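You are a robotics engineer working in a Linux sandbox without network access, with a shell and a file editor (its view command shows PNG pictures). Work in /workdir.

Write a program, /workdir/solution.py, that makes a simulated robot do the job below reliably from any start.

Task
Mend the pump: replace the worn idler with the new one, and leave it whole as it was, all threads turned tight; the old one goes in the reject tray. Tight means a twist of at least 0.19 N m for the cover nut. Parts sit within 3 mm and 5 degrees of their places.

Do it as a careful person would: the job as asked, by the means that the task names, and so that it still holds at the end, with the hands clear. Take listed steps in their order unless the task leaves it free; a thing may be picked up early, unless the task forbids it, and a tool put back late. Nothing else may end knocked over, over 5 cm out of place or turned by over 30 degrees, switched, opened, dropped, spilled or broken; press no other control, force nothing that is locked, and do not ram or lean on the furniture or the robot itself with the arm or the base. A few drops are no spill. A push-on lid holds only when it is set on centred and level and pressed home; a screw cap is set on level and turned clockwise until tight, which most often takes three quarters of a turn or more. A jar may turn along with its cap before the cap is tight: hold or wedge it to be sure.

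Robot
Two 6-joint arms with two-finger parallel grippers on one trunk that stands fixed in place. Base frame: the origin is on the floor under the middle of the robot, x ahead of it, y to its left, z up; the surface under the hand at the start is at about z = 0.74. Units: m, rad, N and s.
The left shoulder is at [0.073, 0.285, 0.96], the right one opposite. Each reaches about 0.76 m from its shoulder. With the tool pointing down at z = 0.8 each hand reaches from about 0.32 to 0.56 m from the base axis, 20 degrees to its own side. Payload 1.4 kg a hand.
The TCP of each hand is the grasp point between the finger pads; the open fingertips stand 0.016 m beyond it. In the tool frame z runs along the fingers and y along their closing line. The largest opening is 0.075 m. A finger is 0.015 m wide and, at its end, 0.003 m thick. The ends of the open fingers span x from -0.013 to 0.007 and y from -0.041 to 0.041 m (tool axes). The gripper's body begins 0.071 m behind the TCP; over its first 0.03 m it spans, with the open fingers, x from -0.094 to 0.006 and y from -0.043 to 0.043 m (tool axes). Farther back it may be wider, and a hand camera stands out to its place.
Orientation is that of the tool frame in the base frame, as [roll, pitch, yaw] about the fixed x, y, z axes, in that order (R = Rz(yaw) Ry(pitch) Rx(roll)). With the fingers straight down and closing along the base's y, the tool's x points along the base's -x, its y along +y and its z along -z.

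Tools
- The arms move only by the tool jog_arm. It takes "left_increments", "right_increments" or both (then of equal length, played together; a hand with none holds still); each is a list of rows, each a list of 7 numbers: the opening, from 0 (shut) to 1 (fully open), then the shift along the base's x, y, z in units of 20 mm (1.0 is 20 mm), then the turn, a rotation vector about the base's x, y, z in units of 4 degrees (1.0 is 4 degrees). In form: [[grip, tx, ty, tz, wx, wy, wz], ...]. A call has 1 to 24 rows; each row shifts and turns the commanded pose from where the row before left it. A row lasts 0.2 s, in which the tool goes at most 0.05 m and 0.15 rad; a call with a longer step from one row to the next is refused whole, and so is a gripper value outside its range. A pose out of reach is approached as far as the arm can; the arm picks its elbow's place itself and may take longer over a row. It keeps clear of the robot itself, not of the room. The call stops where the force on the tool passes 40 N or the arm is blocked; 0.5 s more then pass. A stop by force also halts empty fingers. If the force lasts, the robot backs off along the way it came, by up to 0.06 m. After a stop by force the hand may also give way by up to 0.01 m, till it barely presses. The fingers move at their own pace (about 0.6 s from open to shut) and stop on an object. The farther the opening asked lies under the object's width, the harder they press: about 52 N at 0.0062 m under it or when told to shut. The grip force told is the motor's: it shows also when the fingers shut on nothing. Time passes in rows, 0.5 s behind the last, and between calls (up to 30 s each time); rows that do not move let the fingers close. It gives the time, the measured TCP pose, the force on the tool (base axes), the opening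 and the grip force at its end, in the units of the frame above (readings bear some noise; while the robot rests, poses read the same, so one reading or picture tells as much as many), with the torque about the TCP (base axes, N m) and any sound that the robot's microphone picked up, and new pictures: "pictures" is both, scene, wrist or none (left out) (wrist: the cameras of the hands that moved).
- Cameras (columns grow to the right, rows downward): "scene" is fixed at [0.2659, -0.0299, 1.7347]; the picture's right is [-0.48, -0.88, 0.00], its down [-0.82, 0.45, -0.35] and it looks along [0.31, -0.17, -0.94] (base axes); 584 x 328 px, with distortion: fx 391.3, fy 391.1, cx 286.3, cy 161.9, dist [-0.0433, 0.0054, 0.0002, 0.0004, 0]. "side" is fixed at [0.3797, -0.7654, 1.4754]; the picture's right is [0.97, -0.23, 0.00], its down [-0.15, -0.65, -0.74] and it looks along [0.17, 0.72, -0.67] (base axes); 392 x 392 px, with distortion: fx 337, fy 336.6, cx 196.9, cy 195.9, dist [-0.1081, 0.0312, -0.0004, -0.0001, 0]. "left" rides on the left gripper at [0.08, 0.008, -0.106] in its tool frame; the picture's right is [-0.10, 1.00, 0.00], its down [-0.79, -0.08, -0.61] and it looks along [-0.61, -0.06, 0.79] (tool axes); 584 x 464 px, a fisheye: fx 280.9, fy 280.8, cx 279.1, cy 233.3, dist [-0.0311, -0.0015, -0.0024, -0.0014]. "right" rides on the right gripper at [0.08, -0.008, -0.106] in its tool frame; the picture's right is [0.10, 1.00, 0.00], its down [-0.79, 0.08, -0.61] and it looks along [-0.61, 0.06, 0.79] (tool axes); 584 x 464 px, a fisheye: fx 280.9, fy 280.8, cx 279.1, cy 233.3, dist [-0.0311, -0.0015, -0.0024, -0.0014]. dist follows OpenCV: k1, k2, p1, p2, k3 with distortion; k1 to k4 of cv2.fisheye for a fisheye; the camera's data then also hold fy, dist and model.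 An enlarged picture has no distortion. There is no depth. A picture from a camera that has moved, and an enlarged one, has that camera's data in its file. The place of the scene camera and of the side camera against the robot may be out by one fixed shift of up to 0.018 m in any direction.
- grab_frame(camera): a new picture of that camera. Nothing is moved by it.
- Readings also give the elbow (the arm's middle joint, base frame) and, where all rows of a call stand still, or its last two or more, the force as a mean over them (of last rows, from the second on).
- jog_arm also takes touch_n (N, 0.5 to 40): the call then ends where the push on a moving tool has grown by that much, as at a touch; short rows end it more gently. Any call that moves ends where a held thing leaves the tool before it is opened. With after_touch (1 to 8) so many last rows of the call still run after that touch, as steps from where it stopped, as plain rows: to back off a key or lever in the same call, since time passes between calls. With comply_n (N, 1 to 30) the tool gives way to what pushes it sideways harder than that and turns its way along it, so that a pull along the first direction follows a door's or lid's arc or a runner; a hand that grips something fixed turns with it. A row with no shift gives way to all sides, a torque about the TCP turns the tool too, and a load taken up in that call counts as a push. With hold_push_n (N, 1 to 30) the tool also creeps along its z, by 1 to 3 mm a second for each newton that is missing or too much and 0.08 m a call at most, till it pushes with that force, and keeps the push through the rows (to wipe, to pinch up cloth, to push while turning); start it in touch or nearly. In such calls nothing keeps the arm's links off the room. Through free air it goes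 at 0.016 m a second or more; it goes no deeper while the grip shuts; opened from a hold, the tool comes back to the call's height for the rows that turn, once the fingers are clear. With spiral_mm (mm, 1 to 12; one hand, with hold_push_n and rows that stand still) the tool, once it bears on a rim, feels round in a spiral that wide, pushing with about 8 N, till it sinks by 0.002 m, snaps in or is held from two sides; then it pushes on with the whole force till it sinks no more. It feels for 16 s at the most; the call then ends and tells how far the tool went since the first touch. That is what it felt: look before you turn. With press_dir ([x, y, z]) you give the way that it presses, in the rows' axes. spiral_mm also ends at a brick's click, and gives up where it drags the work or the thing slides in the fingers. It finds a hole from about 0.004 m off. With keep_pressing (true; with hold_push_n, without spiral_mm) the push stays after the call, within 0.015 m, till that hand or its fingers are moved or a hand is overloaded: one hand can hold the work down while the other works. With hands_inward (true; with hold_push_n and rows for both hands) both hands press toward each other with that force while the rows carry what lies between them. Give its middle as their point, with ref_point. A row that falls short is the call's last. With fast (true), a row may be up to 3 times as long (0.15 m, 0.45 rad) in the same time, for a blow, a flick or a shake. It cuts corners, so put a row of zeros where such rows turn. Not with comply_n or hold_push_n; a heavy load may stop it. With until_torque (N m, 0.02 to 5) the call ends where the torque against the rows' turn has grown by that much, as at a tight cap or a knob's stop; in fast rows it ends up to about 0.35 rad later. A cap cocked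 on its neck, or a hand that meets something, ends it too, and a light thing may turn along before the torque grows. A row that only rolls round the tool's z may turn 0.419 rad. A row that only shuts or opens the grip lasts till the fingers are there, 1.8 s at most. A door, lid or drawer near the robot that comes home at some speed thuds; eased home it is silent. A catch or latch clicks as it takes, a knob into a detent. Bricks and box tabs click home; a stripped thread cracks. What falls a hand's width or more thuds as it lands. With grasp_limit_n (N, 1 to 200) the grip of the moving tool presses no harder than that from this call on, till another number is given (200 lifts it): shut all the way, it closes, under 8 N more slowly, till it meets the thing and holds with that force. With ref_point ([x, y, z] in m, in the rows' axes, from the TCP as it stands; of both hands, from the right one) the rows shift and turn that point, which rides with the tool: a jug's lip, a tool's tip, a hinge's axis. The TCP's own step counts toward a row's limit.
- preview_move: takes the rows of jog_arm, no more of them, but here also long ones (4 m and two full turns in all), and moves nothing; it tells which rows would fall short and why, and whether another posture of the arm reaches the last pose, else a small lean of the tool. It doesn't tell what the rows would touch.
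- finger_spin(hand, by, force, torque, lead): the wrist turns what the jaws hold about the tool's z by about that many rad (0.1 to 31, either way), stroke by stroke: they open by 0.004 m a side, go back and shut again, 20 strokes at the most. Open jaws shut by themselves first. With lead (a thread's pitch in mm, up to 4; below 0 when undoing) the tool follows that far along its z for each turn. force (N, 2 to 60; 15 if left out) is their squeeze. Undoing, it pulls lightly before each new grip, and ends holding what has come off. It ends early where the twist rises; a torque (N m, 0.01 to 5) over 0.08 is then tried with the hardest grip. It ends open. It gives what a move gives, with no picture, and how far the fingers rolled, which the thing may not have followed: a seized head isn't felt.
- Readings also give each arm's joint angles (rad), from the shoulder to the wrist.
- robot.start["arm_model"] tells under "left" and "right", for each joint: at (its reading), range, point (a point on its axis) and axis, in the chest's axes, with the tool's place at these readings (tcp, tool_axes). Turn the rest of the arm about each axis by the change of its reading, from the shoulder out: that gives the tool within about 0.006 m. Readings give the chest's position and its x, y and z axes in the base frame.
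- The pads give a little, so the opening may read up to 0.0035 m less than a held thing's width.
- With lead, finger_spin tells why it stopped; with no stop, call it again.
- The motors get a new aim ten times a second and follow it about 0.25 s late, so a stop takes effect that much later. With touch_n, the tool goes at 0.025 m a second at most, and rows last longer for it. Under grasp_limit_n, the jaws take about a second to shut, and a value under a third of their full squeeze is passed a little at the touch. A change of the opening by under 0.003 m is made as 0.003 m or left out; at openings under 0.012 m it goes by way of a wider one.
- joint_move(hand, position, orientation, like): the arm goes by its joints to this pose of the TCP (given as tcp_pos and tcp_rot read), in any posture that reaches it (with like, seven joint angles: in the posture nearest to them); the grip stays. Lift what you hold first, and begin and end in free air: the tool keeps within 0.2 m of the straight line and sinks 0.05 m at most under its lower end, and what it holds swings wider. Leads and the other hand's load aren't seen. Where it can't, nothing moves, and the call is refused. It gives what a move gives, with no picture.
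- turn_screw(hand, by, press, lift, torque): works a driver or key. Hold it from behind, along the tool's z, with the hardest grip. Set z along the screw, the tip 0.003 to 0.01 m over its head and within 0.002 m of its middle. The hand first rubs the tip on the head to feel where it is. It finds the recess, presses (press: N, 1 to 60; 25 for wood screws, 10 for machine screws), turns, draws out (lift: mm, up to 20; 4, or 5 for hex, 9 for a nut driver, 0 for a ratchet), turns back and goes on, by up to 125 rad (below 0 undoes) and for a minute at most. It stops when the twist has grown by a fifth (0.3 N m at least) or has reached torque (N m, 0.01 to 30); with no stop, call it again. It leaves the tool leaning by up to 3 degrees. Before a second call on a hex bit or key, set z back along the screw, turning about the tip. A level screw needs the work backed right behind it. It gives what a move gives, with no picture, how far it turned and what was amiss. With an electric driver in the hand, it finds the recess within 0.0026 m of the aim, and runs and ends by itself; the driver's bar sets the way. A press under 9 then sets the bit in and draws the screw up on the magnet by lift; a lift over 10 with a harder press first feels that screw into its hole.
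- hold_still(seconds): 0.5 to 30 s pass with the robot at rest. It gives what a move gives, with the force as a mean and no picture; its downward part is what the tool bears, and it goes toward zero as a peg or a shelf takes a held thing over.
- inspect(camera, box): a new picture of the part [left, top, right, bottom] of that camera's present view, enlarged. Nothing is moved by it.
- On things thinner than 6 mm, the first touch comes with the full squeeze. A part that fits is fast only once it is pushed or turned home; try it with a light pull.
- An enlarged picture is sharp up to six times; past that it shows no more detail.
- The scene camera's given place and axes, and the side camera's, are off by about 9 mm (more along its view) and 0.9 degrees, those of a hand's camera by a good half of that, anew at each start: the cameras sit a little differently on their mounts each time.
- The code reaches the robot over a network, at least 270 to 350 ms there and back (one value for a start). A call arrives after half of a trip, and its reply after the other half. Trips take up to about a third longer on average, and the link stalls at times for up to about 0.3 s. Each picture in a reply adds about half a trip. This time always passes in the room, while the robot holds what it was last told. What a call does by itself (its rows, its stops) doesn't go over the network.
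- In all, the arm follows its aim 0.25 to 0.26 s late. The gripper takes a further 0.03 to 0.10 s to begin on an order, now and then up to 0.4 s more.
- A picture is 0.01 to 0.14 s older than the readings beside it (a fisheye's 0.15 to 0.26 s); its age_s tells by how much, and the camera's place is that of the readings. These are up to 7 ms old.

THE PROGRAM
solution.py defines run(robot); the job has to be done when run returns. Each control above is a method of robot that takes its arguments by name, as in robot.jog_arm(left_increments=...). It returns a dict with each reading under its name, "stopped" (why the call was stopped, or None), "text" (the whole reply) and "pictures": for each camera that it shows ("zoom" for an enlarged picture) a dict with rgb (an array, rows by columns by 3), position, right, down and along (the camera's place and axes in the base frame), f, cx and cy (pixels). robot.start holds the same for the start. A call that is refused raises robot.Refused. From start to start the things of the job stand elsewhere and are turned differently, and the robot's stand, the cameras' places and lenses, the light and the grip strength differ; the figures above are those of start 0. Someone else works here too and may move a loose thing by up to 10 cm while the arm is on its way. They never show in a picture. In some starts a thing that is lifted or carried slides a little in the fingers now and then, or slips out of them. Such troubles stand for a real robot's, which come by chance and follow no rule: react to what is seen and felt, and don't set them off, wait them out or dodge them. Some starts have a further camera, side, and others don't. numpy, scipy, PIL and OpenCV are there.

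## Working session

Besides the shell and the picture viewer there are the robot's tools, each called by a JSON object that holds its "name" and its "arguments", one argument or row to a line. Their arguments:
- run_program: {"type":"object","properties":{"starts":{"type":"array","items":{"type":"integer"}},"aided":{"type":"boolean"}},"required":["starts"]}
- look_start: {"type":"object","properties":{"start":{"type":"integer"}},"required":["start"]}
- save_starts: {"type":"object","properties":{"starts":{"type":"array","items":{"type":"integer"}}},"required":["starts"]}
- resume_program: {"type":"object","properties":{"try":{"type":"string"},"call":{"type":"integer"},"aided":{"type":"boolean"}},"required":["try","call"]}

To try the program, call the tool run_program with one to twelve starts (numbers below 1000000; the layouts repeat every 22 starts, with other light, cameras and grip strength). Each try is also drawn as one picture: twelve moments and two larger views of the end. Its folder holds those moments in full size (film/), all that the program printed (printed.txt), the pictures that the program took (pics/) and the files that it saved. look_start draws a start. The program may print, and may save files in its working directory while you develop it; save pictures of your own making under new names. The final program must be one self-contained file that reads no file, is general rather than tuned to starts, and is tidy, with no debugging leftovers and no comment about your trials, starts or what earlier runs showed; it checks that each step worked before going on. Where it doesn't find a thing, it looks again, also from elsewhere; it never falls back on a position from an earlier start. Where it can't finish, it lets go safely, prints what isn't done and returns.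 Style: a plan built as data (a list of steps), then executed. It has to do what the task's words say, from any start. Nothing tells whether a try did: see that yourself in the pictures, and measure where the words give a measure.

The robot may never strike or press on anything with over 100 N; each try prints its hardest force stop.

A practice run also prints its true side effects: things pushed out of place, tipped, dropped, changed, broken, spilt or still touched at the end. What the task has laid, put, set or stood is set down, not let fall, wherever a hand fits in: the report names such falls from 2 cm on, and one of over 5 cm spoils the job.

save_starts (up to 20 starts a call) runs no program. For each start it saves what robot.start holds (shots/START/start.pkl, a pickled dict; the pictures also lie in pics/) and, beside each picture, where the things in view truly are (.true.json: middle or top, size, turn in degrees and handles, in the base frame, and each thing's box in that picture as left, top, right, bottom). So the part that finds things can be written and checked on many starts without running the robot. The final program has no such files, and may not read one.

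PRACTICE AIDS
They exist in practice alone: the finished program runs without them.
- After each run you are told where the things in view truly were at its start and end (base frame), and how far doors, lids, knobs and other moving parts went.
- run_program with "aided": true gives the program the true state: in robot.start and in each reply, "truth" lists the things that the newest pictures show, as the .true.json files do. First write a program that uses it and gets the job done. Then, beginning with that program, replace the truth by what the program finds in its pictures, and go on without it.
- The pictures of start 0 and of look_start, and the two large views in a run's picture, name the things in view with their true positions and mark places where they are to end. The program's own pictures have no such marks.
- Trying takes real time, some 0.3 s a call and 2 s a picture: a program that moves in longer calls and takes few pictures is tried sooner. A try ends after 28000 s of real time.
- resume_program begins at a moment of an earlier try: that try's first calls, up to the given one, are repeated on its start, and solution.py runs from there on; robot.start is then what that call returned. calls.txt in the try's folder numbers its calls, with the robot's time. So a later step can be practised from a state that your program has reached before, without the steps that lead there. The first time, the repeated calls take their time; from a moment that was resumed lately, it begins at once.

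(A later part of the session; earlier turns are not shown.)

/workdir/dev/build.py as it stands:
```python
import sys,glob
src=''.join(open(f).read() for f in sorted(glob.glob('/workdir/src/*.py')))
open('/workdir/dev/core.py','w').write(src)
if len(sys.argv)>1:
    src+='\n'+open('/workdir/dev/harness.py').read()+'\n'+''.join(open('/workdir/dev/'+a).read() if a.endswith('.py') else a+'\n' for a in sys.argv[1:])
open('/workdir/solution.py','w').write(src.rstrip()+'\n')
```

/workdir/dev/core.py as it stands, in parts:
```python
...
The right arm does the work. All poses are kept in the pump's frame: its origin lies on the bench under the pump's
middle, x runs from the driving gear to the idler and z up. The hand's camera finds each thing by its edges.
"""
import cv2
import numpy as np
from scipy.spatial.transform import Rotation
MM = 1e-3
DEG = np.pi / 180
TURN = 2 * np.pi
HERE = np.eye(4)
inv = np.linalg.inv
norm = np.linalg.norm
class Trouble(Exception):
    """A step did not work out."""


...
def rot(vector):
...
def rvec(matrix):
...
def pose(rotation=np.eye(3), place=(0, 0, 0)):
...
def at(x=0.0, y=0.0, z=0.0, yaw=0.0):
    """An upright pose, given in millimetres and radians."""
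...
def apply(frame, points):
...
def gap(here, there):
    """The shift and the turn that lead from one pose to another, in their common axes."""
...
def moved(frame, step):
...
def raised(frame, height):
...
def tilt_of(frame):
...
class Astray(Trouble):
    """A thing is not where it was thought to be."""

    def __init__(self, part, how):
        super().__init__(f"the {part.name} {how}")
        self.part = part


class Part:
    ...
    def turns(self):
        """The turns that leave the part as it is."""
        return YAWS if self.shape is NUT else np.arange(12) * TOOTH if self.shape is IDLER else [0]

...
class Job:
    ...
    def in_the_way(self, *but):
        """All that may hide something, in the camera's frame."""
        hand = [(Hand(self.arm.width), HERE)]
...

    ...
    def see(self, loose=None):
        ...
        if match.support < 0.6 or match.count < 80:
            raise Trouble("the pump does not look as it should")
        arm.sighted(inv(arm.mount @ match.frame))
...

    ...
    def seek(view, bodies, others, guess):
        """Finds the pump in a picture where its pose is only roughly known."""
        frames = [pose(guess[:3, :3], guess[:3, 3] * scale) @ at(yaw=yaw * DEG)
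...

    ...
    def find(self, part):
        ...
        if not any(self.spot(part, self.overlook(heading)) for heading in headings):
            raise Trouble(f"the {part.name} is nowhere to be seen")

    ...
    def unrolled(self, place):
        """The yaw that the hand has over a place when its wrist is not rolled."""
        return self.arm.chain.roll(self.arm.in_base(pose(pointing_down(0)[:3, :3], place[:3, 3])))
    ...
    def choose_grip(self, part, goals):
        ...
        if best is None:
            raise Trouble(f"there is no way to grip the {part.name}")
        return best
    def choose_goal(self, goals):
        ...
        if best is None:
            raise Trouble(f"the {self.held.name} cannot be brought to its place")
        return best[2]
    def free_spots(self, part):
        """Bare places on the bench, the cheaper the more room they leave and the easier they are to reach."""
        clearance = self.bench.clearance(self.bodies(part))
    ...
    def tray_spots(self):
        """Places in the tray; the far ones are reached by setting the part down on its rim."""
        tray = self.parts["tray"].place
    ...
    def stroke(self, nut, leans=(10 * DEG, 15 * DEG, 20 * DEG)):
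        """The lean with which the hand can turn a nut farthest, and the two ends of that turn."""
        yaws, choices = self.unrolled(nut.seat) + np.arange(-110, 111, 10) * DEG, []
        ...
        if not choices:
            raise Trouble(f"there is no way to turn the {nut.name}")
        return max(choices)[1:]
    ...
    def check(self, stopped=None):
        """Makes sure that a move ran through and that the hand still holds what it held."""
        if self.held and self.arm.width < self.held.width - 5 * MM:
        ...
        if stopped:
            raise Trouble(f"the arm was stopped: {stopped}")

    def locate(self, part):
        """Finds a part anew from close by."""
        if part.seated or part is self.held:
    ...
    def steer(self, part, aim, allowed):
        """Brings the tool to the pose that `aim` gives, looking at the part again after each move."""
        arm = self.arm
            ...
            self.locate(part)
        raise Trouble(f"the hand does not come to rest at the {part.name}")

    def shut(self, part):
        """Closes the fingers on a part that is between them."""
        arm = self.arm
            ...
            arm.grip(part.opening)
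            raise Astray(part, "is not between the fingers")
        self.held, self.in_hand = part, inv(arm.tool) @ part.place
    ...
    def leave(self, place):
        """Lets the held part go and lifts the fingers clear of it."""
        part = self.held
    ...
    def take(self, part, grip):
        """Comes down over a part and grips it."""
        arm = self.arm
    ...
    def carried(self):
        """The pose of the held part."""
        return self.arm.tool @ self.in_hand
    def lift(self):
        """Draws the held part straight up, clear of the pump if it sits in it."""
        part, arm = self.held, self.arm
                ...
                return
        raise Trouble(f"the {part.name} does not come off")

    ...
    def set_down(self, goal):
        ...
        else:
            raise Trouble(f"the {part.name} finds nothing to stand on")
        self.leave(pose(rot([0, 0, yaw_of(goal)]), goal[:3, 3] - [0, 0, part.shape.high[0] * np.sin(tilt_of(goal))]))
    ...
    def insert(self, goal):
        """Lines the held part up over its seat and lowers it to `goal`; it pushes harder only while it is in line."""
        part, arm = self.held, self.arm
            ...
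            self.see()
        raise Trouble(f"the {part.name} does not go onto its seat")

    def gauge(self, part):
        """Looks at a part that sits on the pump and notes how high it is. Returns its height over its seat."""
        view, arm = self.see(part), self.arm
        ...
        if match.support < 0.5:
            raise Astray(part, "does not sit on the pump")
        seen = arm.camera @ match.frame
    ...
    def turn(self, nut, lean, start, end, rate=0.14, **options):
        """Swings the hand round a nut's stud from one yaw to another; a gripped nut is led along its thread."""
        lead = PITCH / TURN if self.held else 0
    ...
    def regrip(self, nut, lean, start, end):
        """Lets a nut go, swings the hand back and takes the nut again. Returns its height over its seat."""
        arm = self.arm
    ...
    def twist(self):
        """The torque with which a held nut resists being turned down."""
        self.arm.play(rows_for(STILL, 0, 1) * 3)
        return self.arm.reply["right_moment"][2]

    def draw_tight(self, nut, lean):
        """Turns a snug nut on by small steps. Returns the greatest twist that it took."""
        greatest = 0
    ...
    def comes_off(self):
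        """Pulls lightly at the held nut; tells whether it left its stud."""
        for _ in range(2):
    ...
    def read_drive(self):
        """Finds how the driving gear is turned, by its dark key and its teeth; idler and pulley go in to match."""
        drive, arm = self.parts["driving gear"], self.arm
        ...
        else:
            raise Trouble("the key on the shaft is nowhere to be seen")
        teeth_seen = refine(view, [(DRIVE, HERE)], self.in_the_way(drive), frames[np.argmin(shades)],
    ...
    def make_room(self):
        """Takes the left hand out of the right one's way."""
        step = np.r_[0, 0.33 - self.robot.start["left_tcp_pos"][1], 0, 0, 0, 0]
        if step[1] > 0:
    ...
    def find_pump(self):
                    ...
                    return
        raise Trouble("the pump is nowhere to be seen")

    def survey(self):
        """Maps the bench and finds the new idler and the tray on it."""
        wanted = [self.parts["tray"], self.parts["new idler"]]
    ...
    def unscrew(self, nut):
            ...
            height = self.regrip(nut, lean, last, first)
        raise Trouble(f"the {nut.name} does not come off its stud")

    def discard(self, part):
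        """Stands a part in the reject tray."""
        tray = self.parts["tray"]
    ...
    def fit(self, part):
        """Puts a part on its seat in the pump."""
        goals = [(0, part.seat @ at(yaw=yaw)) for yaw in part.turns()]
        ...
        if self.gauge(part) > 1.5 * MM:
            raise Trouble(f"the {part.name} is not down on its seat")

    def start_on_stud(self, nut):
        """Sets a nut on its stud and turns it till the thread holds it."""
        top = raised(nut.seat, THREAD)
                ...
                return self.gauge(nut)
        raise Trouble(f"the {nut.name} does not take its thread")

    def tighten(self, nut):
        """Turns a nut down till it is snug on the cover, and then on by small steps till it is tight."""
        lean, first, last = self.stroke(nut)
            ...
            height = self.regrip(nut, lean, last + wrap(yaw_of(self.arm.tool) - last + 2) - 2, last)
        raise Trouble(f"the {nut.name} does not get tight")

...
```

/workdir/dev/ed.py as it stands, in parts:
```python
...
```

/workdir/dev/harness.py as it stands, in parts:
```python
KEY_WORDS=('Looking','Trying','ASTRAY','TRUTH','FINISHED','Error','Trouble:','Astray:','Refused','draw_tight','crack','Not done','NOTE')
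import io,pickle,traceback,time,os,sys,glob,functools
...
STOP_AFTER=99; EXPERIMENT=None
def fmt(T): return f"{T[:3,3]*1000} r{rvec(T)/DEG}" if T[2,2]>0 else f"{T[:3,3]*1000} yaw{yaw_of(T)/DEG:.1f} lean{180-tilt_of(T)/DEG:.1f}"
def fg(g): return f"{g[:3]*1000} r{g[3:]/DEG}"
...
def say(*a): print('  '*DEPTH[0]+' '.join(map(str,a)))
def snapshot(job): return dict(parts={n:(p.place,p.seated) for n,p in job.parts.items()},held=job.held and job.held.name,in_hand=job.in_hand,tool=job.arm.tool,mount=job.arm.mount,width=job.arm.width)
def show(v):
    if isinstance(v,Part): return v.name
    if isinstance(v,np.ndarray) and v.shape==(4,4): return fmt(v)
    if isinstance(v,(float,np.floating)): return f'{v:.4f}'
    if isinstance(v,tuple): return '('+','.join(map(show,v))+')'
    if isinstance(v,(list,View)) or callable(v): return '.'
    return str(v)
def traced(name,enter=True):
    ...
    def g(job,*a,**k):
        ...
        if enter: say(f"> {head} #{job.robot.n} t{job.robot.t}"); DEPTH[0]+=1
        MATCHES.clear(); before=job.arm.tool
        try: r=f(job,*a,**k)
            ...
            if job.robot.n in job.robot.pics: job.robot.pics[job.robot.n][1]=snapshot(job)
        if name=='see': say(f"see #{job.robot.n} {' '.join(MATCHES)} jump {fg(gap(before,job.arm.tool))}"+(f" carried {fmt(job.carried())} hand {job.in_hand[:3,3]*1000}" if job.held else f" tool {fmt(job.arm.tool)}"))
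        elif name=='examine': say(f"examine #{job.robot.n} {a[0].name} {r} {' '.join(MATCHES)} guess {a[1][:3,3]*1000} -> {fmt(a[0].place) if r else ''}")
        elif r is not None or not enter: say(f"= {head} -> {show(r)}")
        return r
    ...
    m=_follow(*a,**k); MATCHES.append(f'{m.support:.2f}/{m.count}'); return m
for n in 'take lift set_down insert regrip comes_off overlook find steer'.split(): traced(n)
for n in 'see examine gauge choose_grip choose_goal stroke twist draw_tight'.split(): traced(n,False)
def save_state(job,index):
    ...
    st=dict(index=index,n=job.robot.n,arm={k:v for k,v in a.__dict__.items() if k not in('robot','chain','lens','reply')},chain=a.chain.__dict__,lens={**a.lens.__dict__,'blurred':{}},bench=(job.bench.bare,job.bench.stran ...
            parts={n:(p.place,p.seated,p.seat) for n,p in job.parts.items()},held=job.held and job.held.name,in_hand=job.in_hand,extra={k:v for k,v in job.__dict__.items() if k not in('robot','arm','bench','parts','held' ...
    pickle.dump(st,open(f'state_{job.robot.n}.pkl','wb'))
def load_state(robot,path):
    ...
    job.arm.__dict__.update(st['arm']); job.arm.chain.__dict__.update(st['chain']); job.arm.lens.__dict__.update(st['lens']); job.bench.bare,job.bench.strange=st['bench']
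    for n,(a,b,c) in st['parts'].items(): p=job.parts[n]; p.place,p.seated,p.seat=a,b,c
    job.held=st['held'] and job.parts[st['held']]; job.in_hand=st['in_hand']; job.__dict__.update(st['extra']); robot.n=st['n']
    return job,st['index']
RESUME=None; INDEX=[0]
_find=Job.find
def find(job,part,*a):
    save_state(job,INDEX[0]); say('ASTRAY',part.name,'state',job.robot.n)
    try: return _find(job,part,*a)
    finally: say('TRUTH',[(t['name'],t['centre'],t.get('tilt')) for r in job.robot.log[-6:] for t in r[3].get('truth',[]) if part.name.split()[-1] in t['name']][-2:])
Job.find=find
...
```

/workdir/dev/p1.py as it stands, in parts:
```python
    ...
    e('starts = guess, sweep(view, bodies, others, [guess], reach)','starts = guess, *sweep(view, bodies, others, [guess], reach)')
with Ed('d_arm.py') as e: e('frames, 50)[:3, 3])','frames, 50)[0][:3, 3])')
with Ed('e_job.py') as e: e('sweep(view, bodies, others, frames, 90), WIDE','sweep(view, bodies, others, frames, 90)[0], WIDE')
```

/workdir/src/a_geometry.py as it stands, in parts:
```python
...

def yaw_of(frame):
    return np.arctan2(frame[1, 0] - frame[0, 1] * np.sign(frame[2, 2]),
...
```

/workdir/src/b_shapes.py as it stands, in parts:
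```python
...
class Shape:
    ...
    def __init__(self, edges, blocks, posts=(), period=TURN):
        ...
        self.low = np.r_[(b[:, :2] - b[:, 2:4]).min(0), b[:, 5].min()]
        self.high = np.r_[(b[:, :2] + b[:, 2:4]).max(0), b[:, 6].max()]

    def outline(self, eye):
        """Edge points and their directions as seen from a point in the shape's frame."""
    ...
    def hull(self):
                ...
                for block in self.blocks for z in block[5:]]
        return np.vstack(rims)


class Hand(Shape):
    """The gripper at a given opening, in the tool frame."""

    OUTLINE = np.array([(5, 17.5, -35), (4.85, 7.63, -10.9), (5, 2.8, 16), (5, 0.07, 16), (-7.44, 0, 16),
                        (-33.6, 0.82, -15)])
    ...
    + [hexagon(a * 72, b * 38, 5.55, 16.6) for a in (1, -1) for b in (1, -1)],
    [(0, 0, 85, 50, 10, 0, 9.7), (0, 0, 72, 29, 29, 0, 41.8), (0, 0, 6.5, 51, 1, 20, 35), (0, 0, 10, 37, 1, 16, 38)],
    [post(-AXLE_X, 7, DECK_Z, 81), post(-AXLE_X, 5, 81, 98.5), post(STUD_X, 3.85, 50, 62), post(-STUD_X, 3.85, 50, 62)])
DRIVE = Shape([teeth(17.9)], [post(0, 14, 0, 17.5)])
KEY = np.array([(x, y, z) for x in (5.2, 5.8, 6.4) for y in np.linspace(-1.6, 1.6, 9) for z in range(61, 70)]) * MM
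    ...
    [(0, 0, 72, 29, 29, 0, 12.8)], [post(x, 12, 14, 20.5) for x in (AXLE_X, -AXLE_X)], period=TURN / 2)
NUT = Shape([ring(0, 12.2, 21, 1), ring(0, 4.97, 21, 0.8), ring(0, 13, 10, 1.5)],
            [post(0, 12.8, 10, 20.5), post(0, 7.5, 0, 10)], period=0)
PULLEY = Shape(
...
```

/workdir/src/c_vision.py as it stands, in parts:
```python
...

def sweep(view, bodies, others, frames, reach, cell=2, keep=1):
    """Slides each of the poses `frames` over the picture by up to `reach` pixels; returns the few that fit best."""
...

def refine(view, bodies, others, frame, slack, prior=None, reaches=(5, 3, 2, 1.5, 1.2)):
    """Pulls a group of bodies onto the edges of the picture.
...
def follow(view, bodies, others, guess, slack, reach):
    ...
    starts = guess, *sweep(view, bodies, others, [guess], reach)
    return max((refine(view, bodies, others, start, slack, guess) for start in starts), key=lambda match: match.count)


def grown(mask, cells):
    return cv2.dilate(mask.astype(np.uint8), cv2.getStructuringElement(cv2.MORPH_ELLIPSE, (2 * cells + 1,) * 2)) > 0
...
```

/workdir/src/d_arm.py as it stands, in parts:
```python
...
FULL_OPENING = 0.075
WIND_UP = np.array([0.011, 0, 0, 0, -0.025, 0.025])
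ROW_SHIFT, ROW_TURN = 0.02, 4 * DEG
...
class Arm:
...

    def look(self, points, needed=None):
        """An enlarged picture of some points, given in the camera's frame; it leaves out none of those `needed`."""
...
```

```bash
cd /workdir/dev && cat > ba6.py <<'E'
from ba4 import *
V=pickle.load(open('nutviews2.pkl','rb'))
def test(S,label):
    out=[];sup=[]
    for v,o,F,C,l in V:
        m=refine(v,[(S,HERE)],o,F,[.01,.01,.01,.1,.1,1e-4],reaches=(4,3,2,1.5,1.2,1.2,1.2)); out.append(apply(C@m.frame,np.array([0,0,.0105]))[2]*1000); sup.append(m.support)
    out=np.array(out);sup=np.array(sup)
    print(label,'side',out[:4].round(1),'inv',(out[4:10]-[12,12,0,0,0,0]).round(1),'held',out[10:13].round(1),'up %.1f±%.1f'%(out[13:].mean(),out[13:].std()),'sup',sup[:4].mean().round(2),sup[4:10].mean().round(2),sup[10:13].mean().round(2),sup[13:].mean().round(2))
P=[post(0,12.8,11.4,20.3),post(0,8.05,0.6,11.2)]
B=[post(0,12.2,11.1,20.95)]
test(Shape([ring(0,12.3,21,1),ring(0,5,21,.8),ring(0,12.8,20.4),ring(0,12.7,11.3,1),ring(0,8.07,0,1),ring(0,5.1,0,.8)],B,P,0),'a')
test(Shape([ring(0,12.3,21,1),ring(0,5,21,.8),ring(0,12.8,20.4),ring(0,12.7,11.3,1),ring(0,8.05,0.5,1.2),ring(0,7.45,0,1.2),ring(0,4.8,0,.8)],B,P,0),'b')
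test(Shape([ring(0,12.3,21,1),ring(0,5,21,.8),ring(0,12.8,20.4),ring(0,12.7,11.3,1),ring(0,7.6,0,1),ring(0,4.8,0,.8)],B,P,0),'c')
test(Shape([ring(0,12.3,21,1),ring(0,5,21,.8),ring(0,12.8,20.4),ring(0,12.4,11,1),ring(0,7.5,0,1),ring(0,4.8,0,.8)],B,P,0),'d')
test(Shape([ring(0,12.3,21,1),ring(0,5,21,.8),ring(0,12.8,20.4),ring(0,12.4,11,1),ring(0,8.05,0.5,1.2),ring(0,7.45,0,1.2),ring(0,4.8,0,.8)],B,P,0),'e')
test(Shape([ring(0,12.3,21,1),ring(0,5,21,.8),ring(0,12.4,11,1),ring(0,7.6,0,1),ring(0,4.8,0,.8)],B,P,0),'f')
ims=[]
for v,o,F,C,l in V[4:10]:
    c=v.pixels(apply(F,np.array([[0,0,.0105]])))[0]; sc=v.focal[0]/F[2,3]*0.017
    S=Shape([ring(0,12.3,21,1),ring(0,5,21,.8),ring(0,12.8,20.4),ring(0,12.4,11,1),ring(0,8.05,0.5,1.2),ring(0,7.45,0,1.2),ring(0,4.8,0,.8)],B,P,0)
    F=refine(v,[(S,HERE)],o,F,[.01,.01,.01,.1,.1,1e-4],reaches=(4,3,2,1.5,1.2,1.2,1.2)).frame
    M=np.array([[250/sc,0,250-c[0]*250/sc],[0,250/sc,250-c[1]*250/sc]]); im=cv2.warpAffine(v.rgb,M,(500,500),flags=cv2.INTER_CUBIC)
    for q in v.pixels(in_sight(v,[(S,F)],o)[0])@M[:,:2].T+M[:,2]: cv2.circle(im,(int(q[0]),int(q[1])),1,(0,255,255),-1)
    ims.append(im)
mosaic(ims,'/workdir/dev/m1.png',3,500)
E
python3 ba6.py
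```

```text
a side [12.2 12.2 12.5 13.2] inv [4.4 3.5 5.3 6.2 7.3 3.5] held [95.  76.3 79.8] up 9.5±1.1 sup 0.77 0.78 0.91 0.87
b side [14.2 13.8 14.8 13.1] inv [ 8.8  7.  11.2  7.8  9.2  4.2] held [95.8 77.1 80.6] up 10.0±1.1 sup 0.78 0.63 0.83 0.84
c side [13.2 12.9 14.  13.2] inv [16.2 16.2  7.5  7.5  9.1  3.9] held [95.7 77.  80.5] up 9.9±1.0 sup 0.78 0.72 0.85 0.84
d side [13.8 13.4 14.  13.2] inv [15.  15.1  9.6 10.  11.3 11.8] held [95.9 77.2 80.8] up 10.2±1.1 sup 0.77 0.72 0.87 0.85
e side [14.2 13.8 14.4 13.5] inv [12.3 12.2  9.7 10.2 10.7 11.3] held [95.9 77.2 80.6] up 10.1±1.1 sup 0.77 0.69 0.88 0.85
f side [13.5 13.2 13.7 13.6] inv [14.2 13.8  9.5  9.7 11.  12.2] held [95.8 77.  80.4] up 10.2±1.0 sup 0.82 0.78 0.89 0.89
```

View /workdir/dev/m1.png

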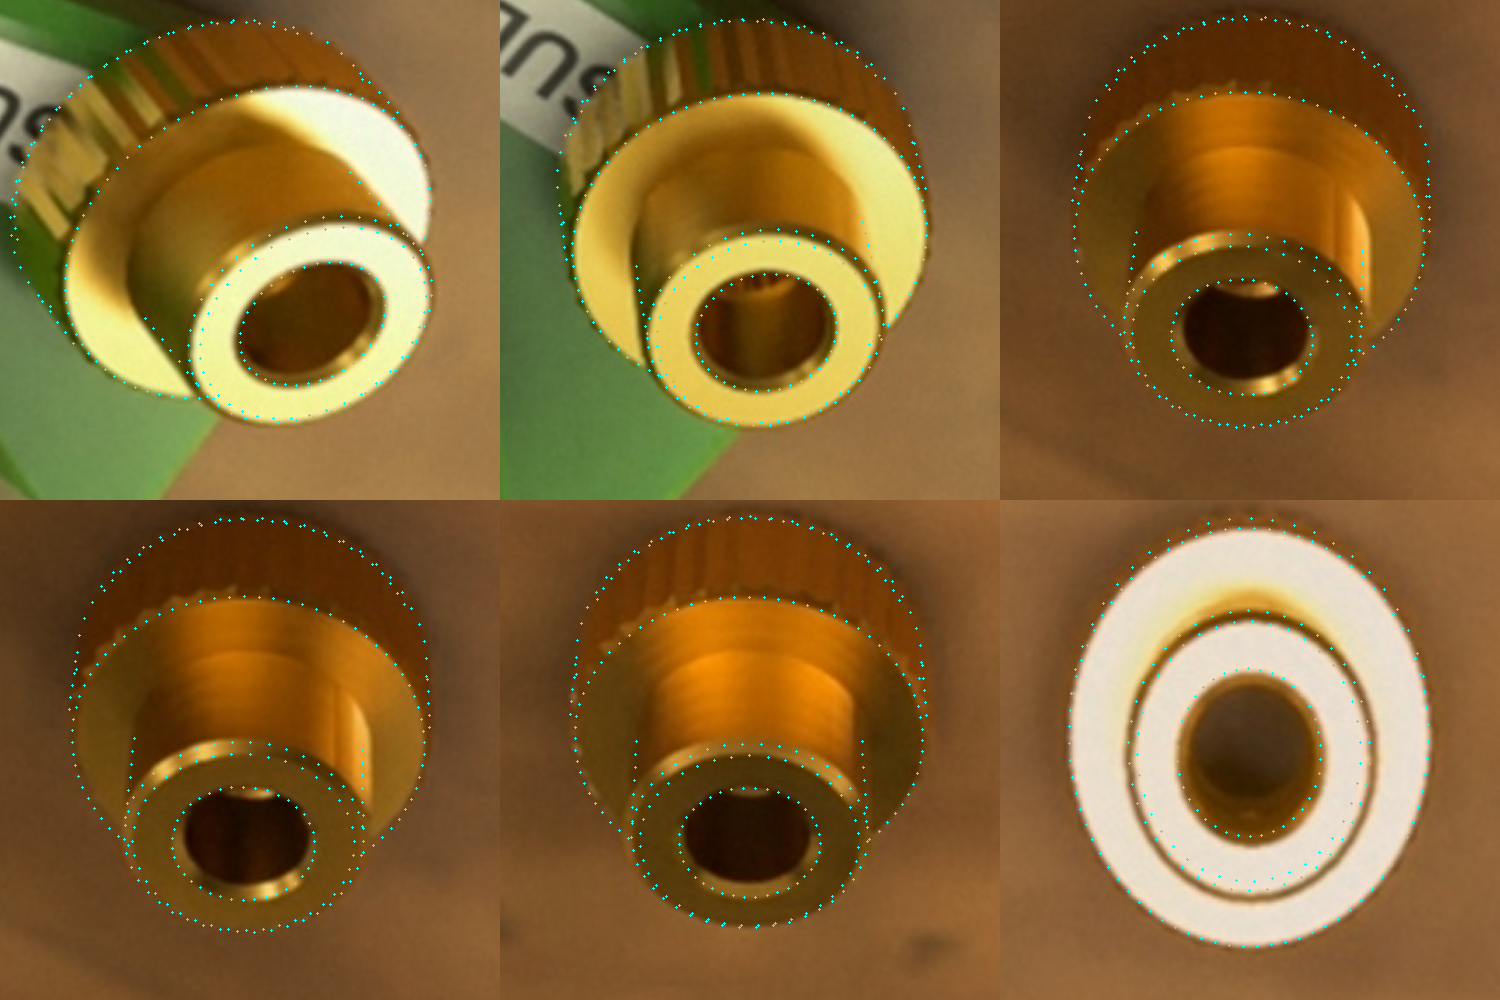

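```bash
cd /workdir/dev && cat > t17.py <<'E'
import re,glob,collections,numpy as np,pickle,sys
sys.path.insert(0,'.')
from core import *
np.set_printoptions(precision=2,suppress=True,linewidth=200)
ex=collections.defaultdict(list); held=collections.defaultdict(list); pump=collections.defaultdict(list)
for f in sorted(glob.glob('/workdir/runs/017*/log.txt')):
    step=None; prev=None
    for l in open(f):
        m=re.match(r'===== (\d+) (\w+) (\(.*\))',l)
        if m: step=m.group(2)+m.group(3); prev=None
        m=re.search(r'examine #(\d+) ([a-z ]+) (True|False) ((?:[\d.]+/\d+ ?)+)',l)
        if m: ex[m.group(2),m.group(3)].append(max((int(x.split('/')[1]),float(x.split('/')[0])) for x in m.group(4).split())[::-1])
        m=re.search(r'see #(\d+) ((?:[\d.]+/\d+ )+)jump.*hand \[(.*)\]',l)
        if m:
            s=m.group(2).split(); h=np.array(m.group(3).split(),float)
            if len(s)>1: held[step].append(float(s[0].split('/')[0]))
            pump[step].append(float(s[-1].split('/')[0]))
            if prev is not None and norm(h-prev)>1.5 and 'stud' not in step and 'unscrew' not in step: print(f[14:26],step,m.group(1),h-prev)
            prev=h
for k,v in sorted(ex.items()): v=np.array(v); print(k,len(v),np.percentile(v[:,0],[0,5,25,50,95,100]),np.percentile(v[:,1],[0,5,50,100]))
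for k,v in held.items(): print('held',k,len(v),np.percentile(v,[0,5,50,100]),'pump',np.percentile(pump[k],[0,5,50]))
st=pickle.load(open('/workdir/shots/0/start.pkl','rb')); ch=Chain(st)
for r in (0.3,0.4,0.5):
  for roll,lean in ((0,10),(90,10),(-90,10)):
    T=pose(rot([0,0,np.pi+0.2+roll*DEG]),[0.06+r*np.cos(.2),-0.3+r*np.sin(.2),0.8])@pointing_down(lean*DEG); q=ch.inverse(T)
    if q is None: continue
    print(r,roll,[gap(ch.forward(q)[0],ch.forward(q+np.array(w))[0])*[1e3,1e3,1e3,57,57,57] for w in ([0.011,-0.022,-0.028,0.05,0.025,0.025],[0.011,-0.022,-0.028,0.05,-0.025,0.025])])
print('lean range by radius/roll (room>0.04)')
for r in (0.26,0.3,0.34,0.38,0.42,0.46,0.5,0.54):
    row=[]
    for roll in (0,30,60,90,115):
        ok=[]
        for lean in range(-40,45,5):
            good=True
            for z in (0.755,0.83):
                T=pose(rot([0,0,np.pi+0.1+roll*DEG]),[0.06+r*np.cos(.1),-0.3+r*np.sin(.1),z])@pointing_down(lean*DEG); q=ch.inverse(T)
                if q is None: good=False; break
                lo,hi=ch.limits.T
                good&=min((q-lo).min(),(hi-q).min(),q[2]-.45,3*min(T[0,3]-.27,(T@MOUNT)[0,3]-.185))>0.04
            if good: ok.append(lean)
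        row.append(f'{min(ok)}..{max(ok)}' if ok else '-')
    print(r,row)
E
python3 t17.py
```

```text
017_start16/ fit('new idler',) 360 [ 1.69  0.4  -1.87]
('cover', 'True') 56 [0.78 0.79 0.82 0.83 0.87 0.9 ] [283.  286.5 303.  325. ]
('first nut', 'False') 40 [0.1  0.16 0.29 0.35 0.46 0.5 ] [13.  18.9 50.5 73. ]
('first nut', 'True') 57 [0.53 0.57 0.74 0.77 0.82 0.86] [ 78.   83.2 111.  125. ]
('new idler', 'False') 7 [0.06 0.08 0.16 0.23 0.32 0.32] [10.  11.8 39.  56. ]
('new idler', 'True') 60 [0.61 0.65 0.7  0.77 0.89 0.91] [106.  112.9 132.  171. ]
('pulley', 'True') 45 [0.73 0.74 0.82 0.83 0.89 0.92] [227.  237.6 264.  293. ]
('second nut', 'False') 74 [0.   0.13 0.21 0.25 0.48 0.65] [ 0.   11.25 34.   72.  ]
('second nut', 'True') 58 [0.5  0.54 0.72 0.76 0.82 0.83] [ 74.    78.55 110.   121.  ]
('tray', 'False') 15 [0.22 0.26 0.3  0.34 0.47 0.48] [ 76.   86.5 117.  165. ]
('tray', 'True') 22 [0.52 0.53 0.59 0.71 0.93 0.94] [142.   155.15 213.   321.  ]
('worn idler', 'False') 3 [0.28 0.29 0.32 0.36 0.41 0.42] [45.  46.7 62.  74. ]
('worn idler', 'True') 10 [0.55 0.56 0.63 0.68 0.79 0.82] [ 98.  100.7 119.5 141. ]
held unscrew('first nut',) 61 [0.79 0.81 0.84 0.87] pump [0.87 0.87 0.92]
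held unscrew('second nut',) 86 [0.69 0.7  0.76 0.87] pump [0.84 0.85 0.9 ]
held fit('new idler',) 60 [0.79 0.84 0.88 0.95] pump [0.82 0.83 0.9 ]
held fit('cover',) 77 [0.83 0.85 0.92 0.96] pump [0.84 0.87 0.94]
held start_on_stud('first nut',) 127 [0.69 0.76 0.82 0.88] pump [0.81 0.87 0.93]
held start_on_stud('second nut',) 126 [0.55 0.71 0.84 0.95] pump [0.79 0.81 0.88]
held fit('pulley',) 38 [0.81 0.82 0.87 0.91] pump [0.79 0.8  0.85]
0.3 0 [array([ 2.39,  0.76, 11.73, -1.13, -0.25, -1.02]), array([ 0.64,  8.89, 11.79,  1.61,  0.35, -0.53])]
0.3 90 [array([ 1.69, -0.5 , 12.09, -1.43, -0.13, -0.79]), array([-0.5 ,  7.78, 11.37,  1.32,  0.62, -0.76])]
0.3 -90 [array([ 3.51, -0.39, 11.36, -1.35, -0.48, -0.79]), array([ 2.11,  8.06, 12.09,  1.45, -0.  , -0.77])]
0.4 0 [array([ 1.03,  1.59, 14.67, -1.13, -0.25, -1.02]), array([-0.72,  9.72, 14.73,  1.61,  0.35, -0.53])]
0.4 90 [array([ 0.31,  0.26, 15.02, -1.43, -0.12, -0.79]), array([-1.78,  8.56, 14.3 ,  1.33,  0.6 , -0.76])]
0.4 -90 [array([ 2.19,  0.53, 14.29, -1.35, -0.5 , -0.78]), array([ 0.7 ,  8.96, 15.02,  1.45,  0.02, -0.77])]
0.5 0 [array([-1.54,  2.17, 17.61, -1.13, -0.25, -1.02]), array([-3.29, 10.3 , 17.66,  1.61,  0.35, -0.53])]
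0.5 90 [array([-2.22,  0.76, 17.95, -1.43, -0.11, -0.79]), array([-4.26,  9.08, 17.23,  1.33,  0.59, -0.77])]
0.5 -90 [array([-0.32,  1.19, 17.23, -1.35, -0.51, -0.78]), array([-1.87,  9.62, 17.95,  1.45,  0.03, -0.77])]
lean range by radius/roll (room>0.04)
0.26 ['-40..30', '-40..40', '-40..40', '-40..40', '-40..10']
0.3 ['-30..40', '-35..40', '-40..40', '-40..40', '-40..10']
0.34 ['-25..40', '-30..40', '-40..40', '-40..40', '-40..10']
0.38 ['-15..40', '-20..40', '-35..40', '-40..40', '-40..10']
0.42 ['-10..40', '-10..40', '-25..40', '-40..40', '-40..10']
0.46 ['0..40', '-5..40', '-10..40', '-40..40', '-40..10']
0.5 ['10..40', '10..40', '5..40', '-30..40', '-40..10']
0.54 ['20..40', '20..40', '25..40', '-', '-40..-5']
```

```bash
cd /workdir && cp -r src src_v17 && cd dev && cat > /tmp/edit1.py <<'E'
import sys; sys.path.insert(0,'/workdir/dev')
from ed import Ed
with Ed('a_geometry.py') as e:
    e('''def yaw_of(frame):''','''def withdrawn(tool, distance):
    """The tool's pose after it has gone up between the planes of its pads."""
    up = np.array([0, 0, 1]) - tool[:3, 1] * tool[2, 1]
    return pose(tool[:3, :3], tool[:3, 3] + up / up[2] * distance)


def swing(start, end):
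    """The least turn that takes one direction to another."""
    axis = np.cross(start, end)
    return rot(axis * np.arctan2(norm(axis), np.dot(start, end)) / max(norm(axis), 1e-12))


def yaw_of(frame):''')
with Ed('b_shapes.py') as e:
    e('''NUT = Shape([ring(0, 12.2, 21, 1), ring(0, 4.97, 21, 0.8), ring(0, 13, 10, 1.5)],
            [post(0, 12.8, 10, 20.5), post(0, 7.5, 0, 10)], period=0)''',
'''NUT = Shape([ring(0, 12.3, 21, 1), ring(0, 5, 21, 0.8), ring(0, 12.45, 11, 1), ring(0, 7.75, 0, 1), ring(0, 5, 0, 0.8)],
            [post(0, 12.2, 11.1, 20.95)], [post(0, 12.8, 11.4, 20.3), post(0, 8.05, 0.05, 11.2)], period=0)''')
    e('''        self.high = np.r_[(b[:, :2] + b[:, 2:4]).max(0), b[:, 6].max()]
''','''        self.high = np.r_[(b[:, :2] + b[:, 2:4]).max(0), b[:, 6].max()]
        self.middle = (self.low + self.high) / 2
''')
    e('''        return np.vstack(rims)
''','''        return np.vstack(rims)

    def heights(self, place):
        """How high the lowest and the highest point lie at a pose."""
        heights = apply(place, self.hull())[:, 2]
        return heights.min(), heights.max()
''')
    e('''[(0, 0, 85, 50, 10, 0, 9.7), (0, 0, 72''','''[(0, 0, 85, 50, 10, 0, 9.7), (0, 0, 83, 48, 8, 0, 11.8), (0, 0, 72''')
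    e(''' 0, 41.8), (0, 0, 6.5, 51, 1, 20, 35), (0, 0, 10, 37, 1, 16, 38)],''',''' 0, 41.8),
     (0, 0, 6.5, 51, 1, 20, 35), (0, 0, 10, 37, 1, 16, 38)]
    + [(a * 72, b * 38, 4.8, 4.8, 4.8, 0, 16.4) for a in (1, -1) for b in (1, -1)],''')
s=open('/workdir/src/c_vision.py').read()
a=s.index('def sweep('); b=s.index('def refine(')
s=s[:a]+'''def sweep(view, bodies, others, frames, reach, cell=2, places=1, each=1):
    """Slides each of the poses `frames` over the picture by up to `reach` pixels.

    Returns those that fit best: `each` of them for each of so many `places`."""
    span = int(reach / cell) + 1
    field = cv2.resize(edge_field(view.smooth(max(2, cell / 2.5))), None, fx=1 / cell, fy=1 / cell,
                       interpolation=cv2.INTER_AREA)
    field = np.pad(cv2.GaussianBlur(field, (0, 0), 0.6), [(2 * span + 2,) * 2] * 2 + [(0, 0)])
    scores, middles, size = np.zeros((len(frames), 2 * span + 1, 2 * span + 1), np.float32), {}, 1
    for index, frame in enumerate(frames):
        points, directions = in_sight(view, placed(bodies, frame), others, reach)
        if len(points) >= 20:
            pixels, normals = view.project(HERE, points, directions)
            cells = np.floor((pixels + 0.5) / cell).astype(int) + span + 2
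            low, high = cells.min(0), cells.max(0) + 1
            scores[index] = cv2.matchTemplate(field[low[1]:high[1] + 2 * span, low[0]:high[0] + 2 * span],
                                              stencil(cells - low, normals, high - low),
                                              cv2.TM_CCORR) / len(points) ** 0.7
            middles[index], size = points.mean(0), (high - low).min() // 4
    found = []
    for _ in range(places):
        row, column = np.unravel_index(scores.max(0).argmax(), scores.shape[1:])
        top, left = max(row - size, 0), max(column - size, 0)
        near = scores[:, top:row + size + 1, left:column + size + 1]
        for index in np.argsort(-near.max((1, 2)))[:each]:
            if index in middles:
                down, right = np.unravel_index(near[index].argmax(), near.shape[1:])
                shift = (np.array([left + right, top + down]) - span) * cell / view.focal
                found.append(slid(frames[index], middles[index], shift))
        near[:] = 0
    return found or frames[:1]


def slid(frame, middle, shift):
    """The pose in which a body round `middle` looks as in `frame`, but shifted in the picture's plane."""
    aim = middle + np.r_[shift, 0] * middle[2]
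    aim *= (norm(aim) / norm(middle)) ** 0.5
    turn = swing(middle, aim)
    return pose(turn, aim - turn @ middle) @ frame


'''+s[b:]
s=s.replace('''def grown(mask''','''def rummage(view, shape, others, frames, reach, slack):
    """The ways in which a shape fits a picture, of many possible poses and up to `reach` pixels from them."""
    cell = max(2, round(view.focal[0] * shape.high[0] / norm(frames[0][:3, 3]) / 13))
    body, reaches = [(shape, HERE)], (2.5 * cell, 1.7 * cell, cell, max(3, cell / 2), 2, 1.5, 1.2)
    return [refine(view, body, others, start, slack, reaches=reaches)
            for start in sweep(view, body, [], frames, reach, cell, 6, 3)]


def best_of(matches):
    return max(matches, key=lambda match: match.count * match.support, default=Match(HERE))


def grown(mask''')
s=s.replace('''    return max((refine(view, bodies, others, start, slack, guess) for start in starts), key=lambda match: match.count)''','''    return best_of(refine(view, bodies, others, start, slack, guess) for start in starts)''')
open('/workdir/src/c_vision.py','w').write(s)
with Ed('d_arm.py') as e:
    e('WIND_UP = np.array([0.011, 0, 0, 0, -0.025, 0.025])','WIND_UP = np.array([0.011, -0.022, -0.028, 0.05, 0.025, 0.025])')
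    e.method('settle','''
    def settle(self, tool):
        """Comes down on a pose, each joint from the same side, so that their lag and play are always the same."""
        goal, rest = self.joints_for(tool), rows_for(STILL, self.opening, 1)
        return self.play(self.rows([self.angles, goal + WIND_UP], 0.015) + rest
                         + self.rows([goal + WIND_UP, goal], 0.003) + rest)
''')
E
python3 /tmp/edit1.py && grep -n "def slid" -A8 ../src/c_vision.py; python3 - <<'E'
import numpy as np
# check that slid's distance rule equals the old one
m=np.array([.02,.03,.2]);a=m+np.r_[.1,.05,0]*m[2];n=np.linalg.norm
old=a*n(m)/n(a)*(a[2]/n(a)/(m[2]/n(m)))**-1.5
print(old,a*(n(a)/n(m))**.5)
E
```

```text
191:def slid(frame, middle, shift):
192-    """The pose in which a body round `middle` looks as in `frame`, but shifted in the picture's plane."""
193-    aim = middle + np.r_[shift, 0] * middle[2]
194-    aim *= (norm(aim) / norm(middle)) ** 0.5
195-    turn = swing(middle, aim)
196-    return pose(turn, aim - turn @ middle) @ frame
197-
198-
199-def refine(view, bodies, others, frame, slack, prior=None, reaches=(5, 3, 2, 1.5, 1.2)):
[0.04045232 0.04045232 0.20226159] [0.04045232 0.04045232 0.20226159]
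```

```bash
cd /workdir && grep -h -B1 "ASTRAY" runs/017_start{1,12,3,11}/log.txt | cut -c1-400 | head -12; grep -h "left the\|leaves\|no longer" runs/017*/log.txt | cut -c1-330 | head -12; grep -h "touch_n': \(12\|18\|26\|25\|32\|39\)" runs/017*/log.txt | grep -o "touch_n': [0-9]*" | sort | uniq -c
```

```text
Looking again: the second nut left the fingers.
ASTRAY second nut state 295
--
Looking again: the second nut has been moved.
ASTRAY second nut state 333
--
Looking again: the second nut has been moved.
ASTRAY second nut state 339
--
Looking again: the first nut left the fingers.
ASTRAY first nut state 126
--
  #295 {} t596.3 F[0.7, -0.2, -0.2] M[0.0, -0.01, -0.01] w0.0 g43.7 stopped in row 17 (right hand): the held thing left the tool; the commanded pose is now the measured one
Looking again: the second nut left the fingers.
  #126 {} t289.8 F[0.4, -0.1, 1.3] M[0.0, 0.02, 0.05] w0.0 g45.7 stopped in row 21 (right hand): the held thing left the tool; the commanded pose is now the measured one
Looking again: the first nut left the fingers.
  #42 {} t80.4 F[3.1, 0.6, 0.4] M[-0.02, -0.02, 0.04] w0.0 g35.4 stopped in row 6 (right hand): the held thing left the tool; the commanded pose is now the measured one
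Looking again: the pulley left the fingers.
  #316 {} t650.9 F[0.2, 1.5, 1.0] M[-0.03, 0.02, 0.01] w0.0 g36.4 stopped in row 21 (right hand): the held thing left the tool; the commanded pose is now the measured one
Looking again: the cover left the fingers.
      3 touch_n': 12
      2 touch_n': 18
    102 touch_n': 25
      2 touch_n': 26
```

```bash
cd /workdir && cat > src/e_job.py <<'E'
# ---------------------------------------------------------------- the parts

LEANS = {lean * DEG: cost for lean, cost in
         [(10, 0), (0, 0.15), (20, 0.4), (30, 1.5), (40, 3), (-10, 1), (-20, 1.5), (-30, 2.5), (-35, 3.2)]}
YAWS = np.arange(24) * 15 * DEG
PAD = at(2.5, 0, -9)
ROUND, ACROSS, ENDWISE = (1, 1, 0), (0, 1, 0), (0, 0, 1)
HOLDS = {PULLEY: [(9.5, 51, ROUND), (8, 15.5, ENDWISE)],
         NUT: [(15, 25, ROUND), (10.5, 20.5, ENDWISE)],
         COVER: [(11, 57.5, ACROSS)],
         IDLER: [(30, 13, ROUND), (9, 40, ROUND)]}
GREATEST_TILT = {PULLEY: 90 * DEG, NUT: 180 * DEG, COVER: 45 * DEG, IDLER: 135 * DEG}


class Grip:
    """The tool's pose in a part's frame, and how far the fingers open to go round the part."""

    def __init__(self, tool, hold, play=20):
        height, width, _ = hold
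        self.tool, self.centre, self.width = tool, np.array([0, 0, height * MM]), width * MM
        self.opening = min((width + play) * MM, FULL_OPENING)

    def attitudes(self):
        """The attitudes that leaning the hand gives the part, each with a cost that grows with its tilt."""
        turned = [(cost, pose((pointing_down(lean) @ inv(self.tool))[:3, :3])) for lean, cost in LEANS.items()]
        return [(0.3 * cost + 12 * max(0, tilt_of(attitude) - 5 * DEG), attitude) for cost, attitude in turned]


class Part:
    """A thing and where it is. Going down to its seat, it first meets the pump with its underside at `entry`.

    Its holds tell at which height the fingers can take it, how wide it is there, and along which of its axes they
    may close; the first hold is the usual one."""

    def __init__(self, name, shape, seat=None, entry=0, seated=True):
        self.name, self.shape, self.seat, self.entry = name, shape, seat, entry * MM
        self.holds = HOLDS.get(shape)
        self.seated, self.place = seated, seat if seated else None
        self.lost = self.dropped = False

    def grip(self, yaw, lean):
        """The usual grip."""
        return Grip(at(z=self.holds[0][0], yaw=yaw) @ pointing_down(lean) @ PAD, self.holds[0])

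    def grips(self):
        """All grips on the part as it lies, each with a cost. The fingertips stay above what it lies on."""
        floor, grips = self.shape.heights(self.place)[0] + 1.2 * MM, []
        for (rank, hold), play in product(enumerate(self.holds), (20, 9)):
            height, width, closing = hold
            shut, wide = (Hand((width + more) * MM).hull() for more in (4, play))
            for (lean, cost), yaw in product(LEANS.items(), YAWS):
                hand = (inv(self.place) @ at(yaw=yaw) @ pointing_down(lean))[:3, :3]
                if norm(hand[:, 1] * closing) < 0.82:
                    continue
                tool = self.place @ pose(swing(hand[:, 1], hand[:, 1] * closing) @ hand, [0, 0, height * MM]) @ PAD
                rise = max(0, floor - apply(tool, wide)[:, 2].min())
                grip = Grip(inv(self.place) @ withdrawn(tool, rise), hold, play)
                if rise < 7 * MM and not self.shape.holds(apply(grip.tool, shut), 0).any():
                    grips.append((cost + 2 * rank + (play < 20) + 4 * abs(tool[2, 1]), grip))
        return grips

    def turns(self):
        """The turns that leave the part as it is."""
        return YAWS if self.shape is NUT else np.arange(12) * TOOTH if self.shape is IDLER else [0]

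    def tumbled(self):
        """Attitudes in which the part may have come to lie, as turns about its middle."""
        spins = np.arange(0, self.shape.period, 10 * DEG) if self.shape.period else [0]
        return [at(yaw=way) @ pose(rot([0, tilt, 0])) @ at(yaw=spin - way) @ pose(place=-self.shape.middle)
                for tilt in np.arange(0, GREATEST_TILT.get(self.shape, 0) + DEG, TURN / 16)
                for way in np.linspace(0, TURN, max(1, round(18 * np.sin(tilt))), endpoint=False) for spin in spins]

    def upright(self, place):
        """The upright pose nearest to one that is a little tilted."""
        centre = np.array([0, 0, self.holds[0][0] * MM if self.holds else 0])
        return pose(rot([0, 0, yaw_of(place)]), apply(place, centre) - centre)

    def slack(self, across, up, tilt, turn):
        return [across * MM, across * MM, up * MM, tilt * DEG, tilt * DEG, (turn if self.shape.period else 1e-3) * DEG]

    def clear_of(self, tool):
        """The tool's pose when it has gone up from a grip till the fingertips are above the part."""
        return withdrawn(tool, self.shape.heights(self.place)[1] + 28 * MM - tool[2, 3])


class Astray(Trouble):
    """A part is not where it was thought to be."""

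    def __init__(self, part, how):
        super().__init__(f"the {part.name} {how}")
        self.part = part


# ---------------------------------------------------------------- the job

PITCH, THREAD = 1.25 * MM, 6.3 * MM
SNUG, TIGHT, AIMED_TWIST = 0.2, 0.3, 0.38
SQUEEZE = 60
HEADINGS = np.array([15, -15, 45, 0, 30, -35]) * DEG
PUMP_SLACK = [5 * MM] * 3 + [1 * DEG] * 3
KEYWAY_SLACK = [1 * MM, 1 * MM, 1e-5, 1e-4, 1e-4, 15 * DEG]
WIDE_SLACK = [30 * MM] * 3 + [6 * DEG] * 3


class Job:
    def __init__(self, robot):
        self.robot, self.arm, self.bench = robot, Arm(robot), Bench()
        self.parts = {part.name: part for part in (
            Part("housing", BASE, HERE),
            Part("driving gear", DRIVE, at(-AXLE_X, 0, FLOOR_Z)),
            Part("tray", TRAY, seated=False),
            Part("pulley", PULLEY, at(-AXLE_X, 0, PULLEY_Z), SHAFT_TOP_Z),
            Part("first nut", NUT, at(STUD_X, 0, COVER_TOP_Z), STUD_TOP_Z),
            Part("second nut", NUT, at(-STUD_X, 0, COVER_TOP_Z), STUD_TOP_Z),
            Part("cover", COVER, at(0, 0, DECK_Z), SHAFT_TOP_Z),
            Part("worn idler", IDLER, at(AXLE_X, 0, FLOOR_Z, TOOTH / 2), DECK_Z),
            Part("new idler", IDLER, at(AXLE_X, 0, FLOOR_Z, TOOTH / 2), DECK_Z, seated=False))}
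        self.held, self.grip = None, None

    # ------------------------------------------------------------ looking

    def standing(self, *but):
        """The parts that are known to stand on the bench or to sit in the pump."""
        return [part for part in self.parts.values()
                if part.place is not None and not part.lost and part not in (self.held, *but)]

    def bodies(self, *but):
        return [(part.shape, part.place) for part in self.standing(*but)]

    def landmarks(self, *but):
        return [part for part in self.standing(*but) if part.seated and part.shape not in (IDLER, DRIVE)]

    def in_the_way(self, *but):
        """All that may hide something, in the camera's frame."""
        hand = [(Hand(self.arm.width), HERE)]
        if self.held and self.held not in but:
            hand.append((self.held.shape, inv(self.grip.tool)))
        return placed(self.bodies(*but), inv(self.arm.camera)) + placed(hand, inv(self.arm.mount))

    def carried(self):
        """The pose of the held part."""
        return self.arm.tool @ inv(self.grip.tool)

    def see(self, loose=None):
        """Looks at what the hand holds, and at the pump but for a `loose` part of it. Returns the last picture."""
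        arm = self.arm
        if self.held and (self.held.shape is not IDLER or self.carried()[2, 3] > DECK_Z * MM):
            self.see_held()
        near = self.carried() if self.held else loose and loose.place
        needed = None if near is None else apply(inv(arm.camera) @ near, (self.held or loose).shape.points)
        view = arm.look(apply(inv(arm.camera), BASE.points), needed)
        fixed = self.landmarks(loose)
        bodies, others, guess = [(p.shape, p.place) for p in fixed], self.in_the_way(*fixed), inv(arm.camera)
        match = follow(view, bodies, others, guess, PUMP_SLACK, 24)
        if match.support < 0.75:
            match = best_of([match, self.seek(view, bodies, others, guess)])
        if match.support < 0.6 or match.count < 80:
            raise Trouble("the pump does not look as it should")
        arm.sighted(inv(arm.mount @ match.frame))
        return view

    @staticmethod
    def seek(view, bodies, others, guess):
        """Finds the pump in a picture where its pose is only roughly known."""
        frames = [pose(guess[:3, :3], guess[:3, 3] * scale) @ at(yaw=yaw * DEG)
                  for scale in (0.94, 0.97, 1, 1.03, 1.06) for yaw in (-6, -3, 0, 3, 6)]
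        match = refine(view, bodies, others, sweep(view, bodies, others, frames, 90)[0], WIDE_SLACK,
                       reaches=(8, 6, 4, 3, 2, 1.5, 1.2))
        return follow(view, bodies, others, match.frame, WIDE_SLACK, 10)

    def see_held(self):
        """Finds how the part sits in the fingers, where it may have slid or swung."""
        part, arm = self.held, self.arm
        guess, others = inv(self.grip.tool @ arm.mount), self.in_the_way(part)
        view = arm.look(apply(guess, part.shape.points))
        match = follow(view, [(part.shape, HERE)], others, guess, part.slack(2, 2, 2, 2), 50)
        if match.support < 0.7:
            frames = [inv(self.grip.tool @ pose(rot([0, angle, 0]), [0, 0, -slide]) @ arm.mount)
                      for angle in np.arange(-30, 31, 5) * DEG for slide in (0, 6 * MM)]
            match = best_of([match, *rummage(view, part.shape, others, frames, 80, part.slack(5, 5, 6, 6))])
        if match.support < 0.55:
            raise Trouble(f"the {part.name} does not sit in the fingers as it should")
        self.grip.tool = inv(arm.mount @ match.frame)

    def zoom(self, part, middle, reach):
        """An enlarged picture of the space in which a part lies whose middle is within `reach` of a point."""
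        half = part.shape.high - part.shape.middle
        corners = [middle + grid(1, half[0] + reach, z).reshape(-1, 3) for z in (-half[2], half[2])]
        return self.arm.look(apply(inv(self.arm.camera), np.vstack(corners)))

    def any_way_up(self, view, part, middle, reach, rises=(0,)):
        """The best fit of a part that lies in any attitude near a point, or so much higher on the line of sight."""
        camera, attitudes = self.arm.camera, part.tumbled()
        sight = camera[:3, 3] - middle
        frames = [inv(camera) @ pose(place=middle + sight * rise / sight[2]) @ attitude
                  for rise in rises for attitude in attitudes]
        taken = np.array([apply(other.place, other.shape.middle) for other in self.standing(part)
                          if other.shape not in (BASE, COVER, TRAY)])
        matches = rummage(view, part.shape, self.in_the_way(part), frames, reach * view.focal[0] / norm(sight),
                          part.slack(15, 15, 15, 15))
        return best_of(match for match in matches for place in [camera @ match.frame]
                       if match.support > 0.6 and part.shape.heights(place)[0] > -15 * MM
                       and norm(taken - apply(place, part.shape.middle), axis=1).min() > 15 * MM)

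    def accept(self, view, part, match):
        """Notes where a match shows a part, unless the match is poor or shows the other idler. Tells which."""
        shape, frame = part.shape, match.frame
        if match.support < 0.5 or match.count < 60:
            return False
        upright = tilt_of(self.arm.camera @ frame) < 4 * DEG
        if shape is IDLER and upright:
            red, green, _ = view.colour(apply(frame, ring(0, 3, 40)[:, :3] * MM))
            if (red > 1.28 * green) != (part.name == "worn idler"):
                return False
        seen = self.arm.camera @ frame
        if shape is PULLEY and upright:
            others = self.in_the_way(part)
            keyway = best_of(refine(view, [(KEYWAY, HERE)], others, frame @ at(yaw=yaw), KEYWAY_SLACK) for yaw in YAWS)
            seen = seen @ at(yaw=yaw_of(inv(frame) @ keyway.frame))
        elif part.place is not None:
            seen = max((seen @ at(yaw=yaw) for yaw in np.arange(0, TURN, shape.period or DEG)),
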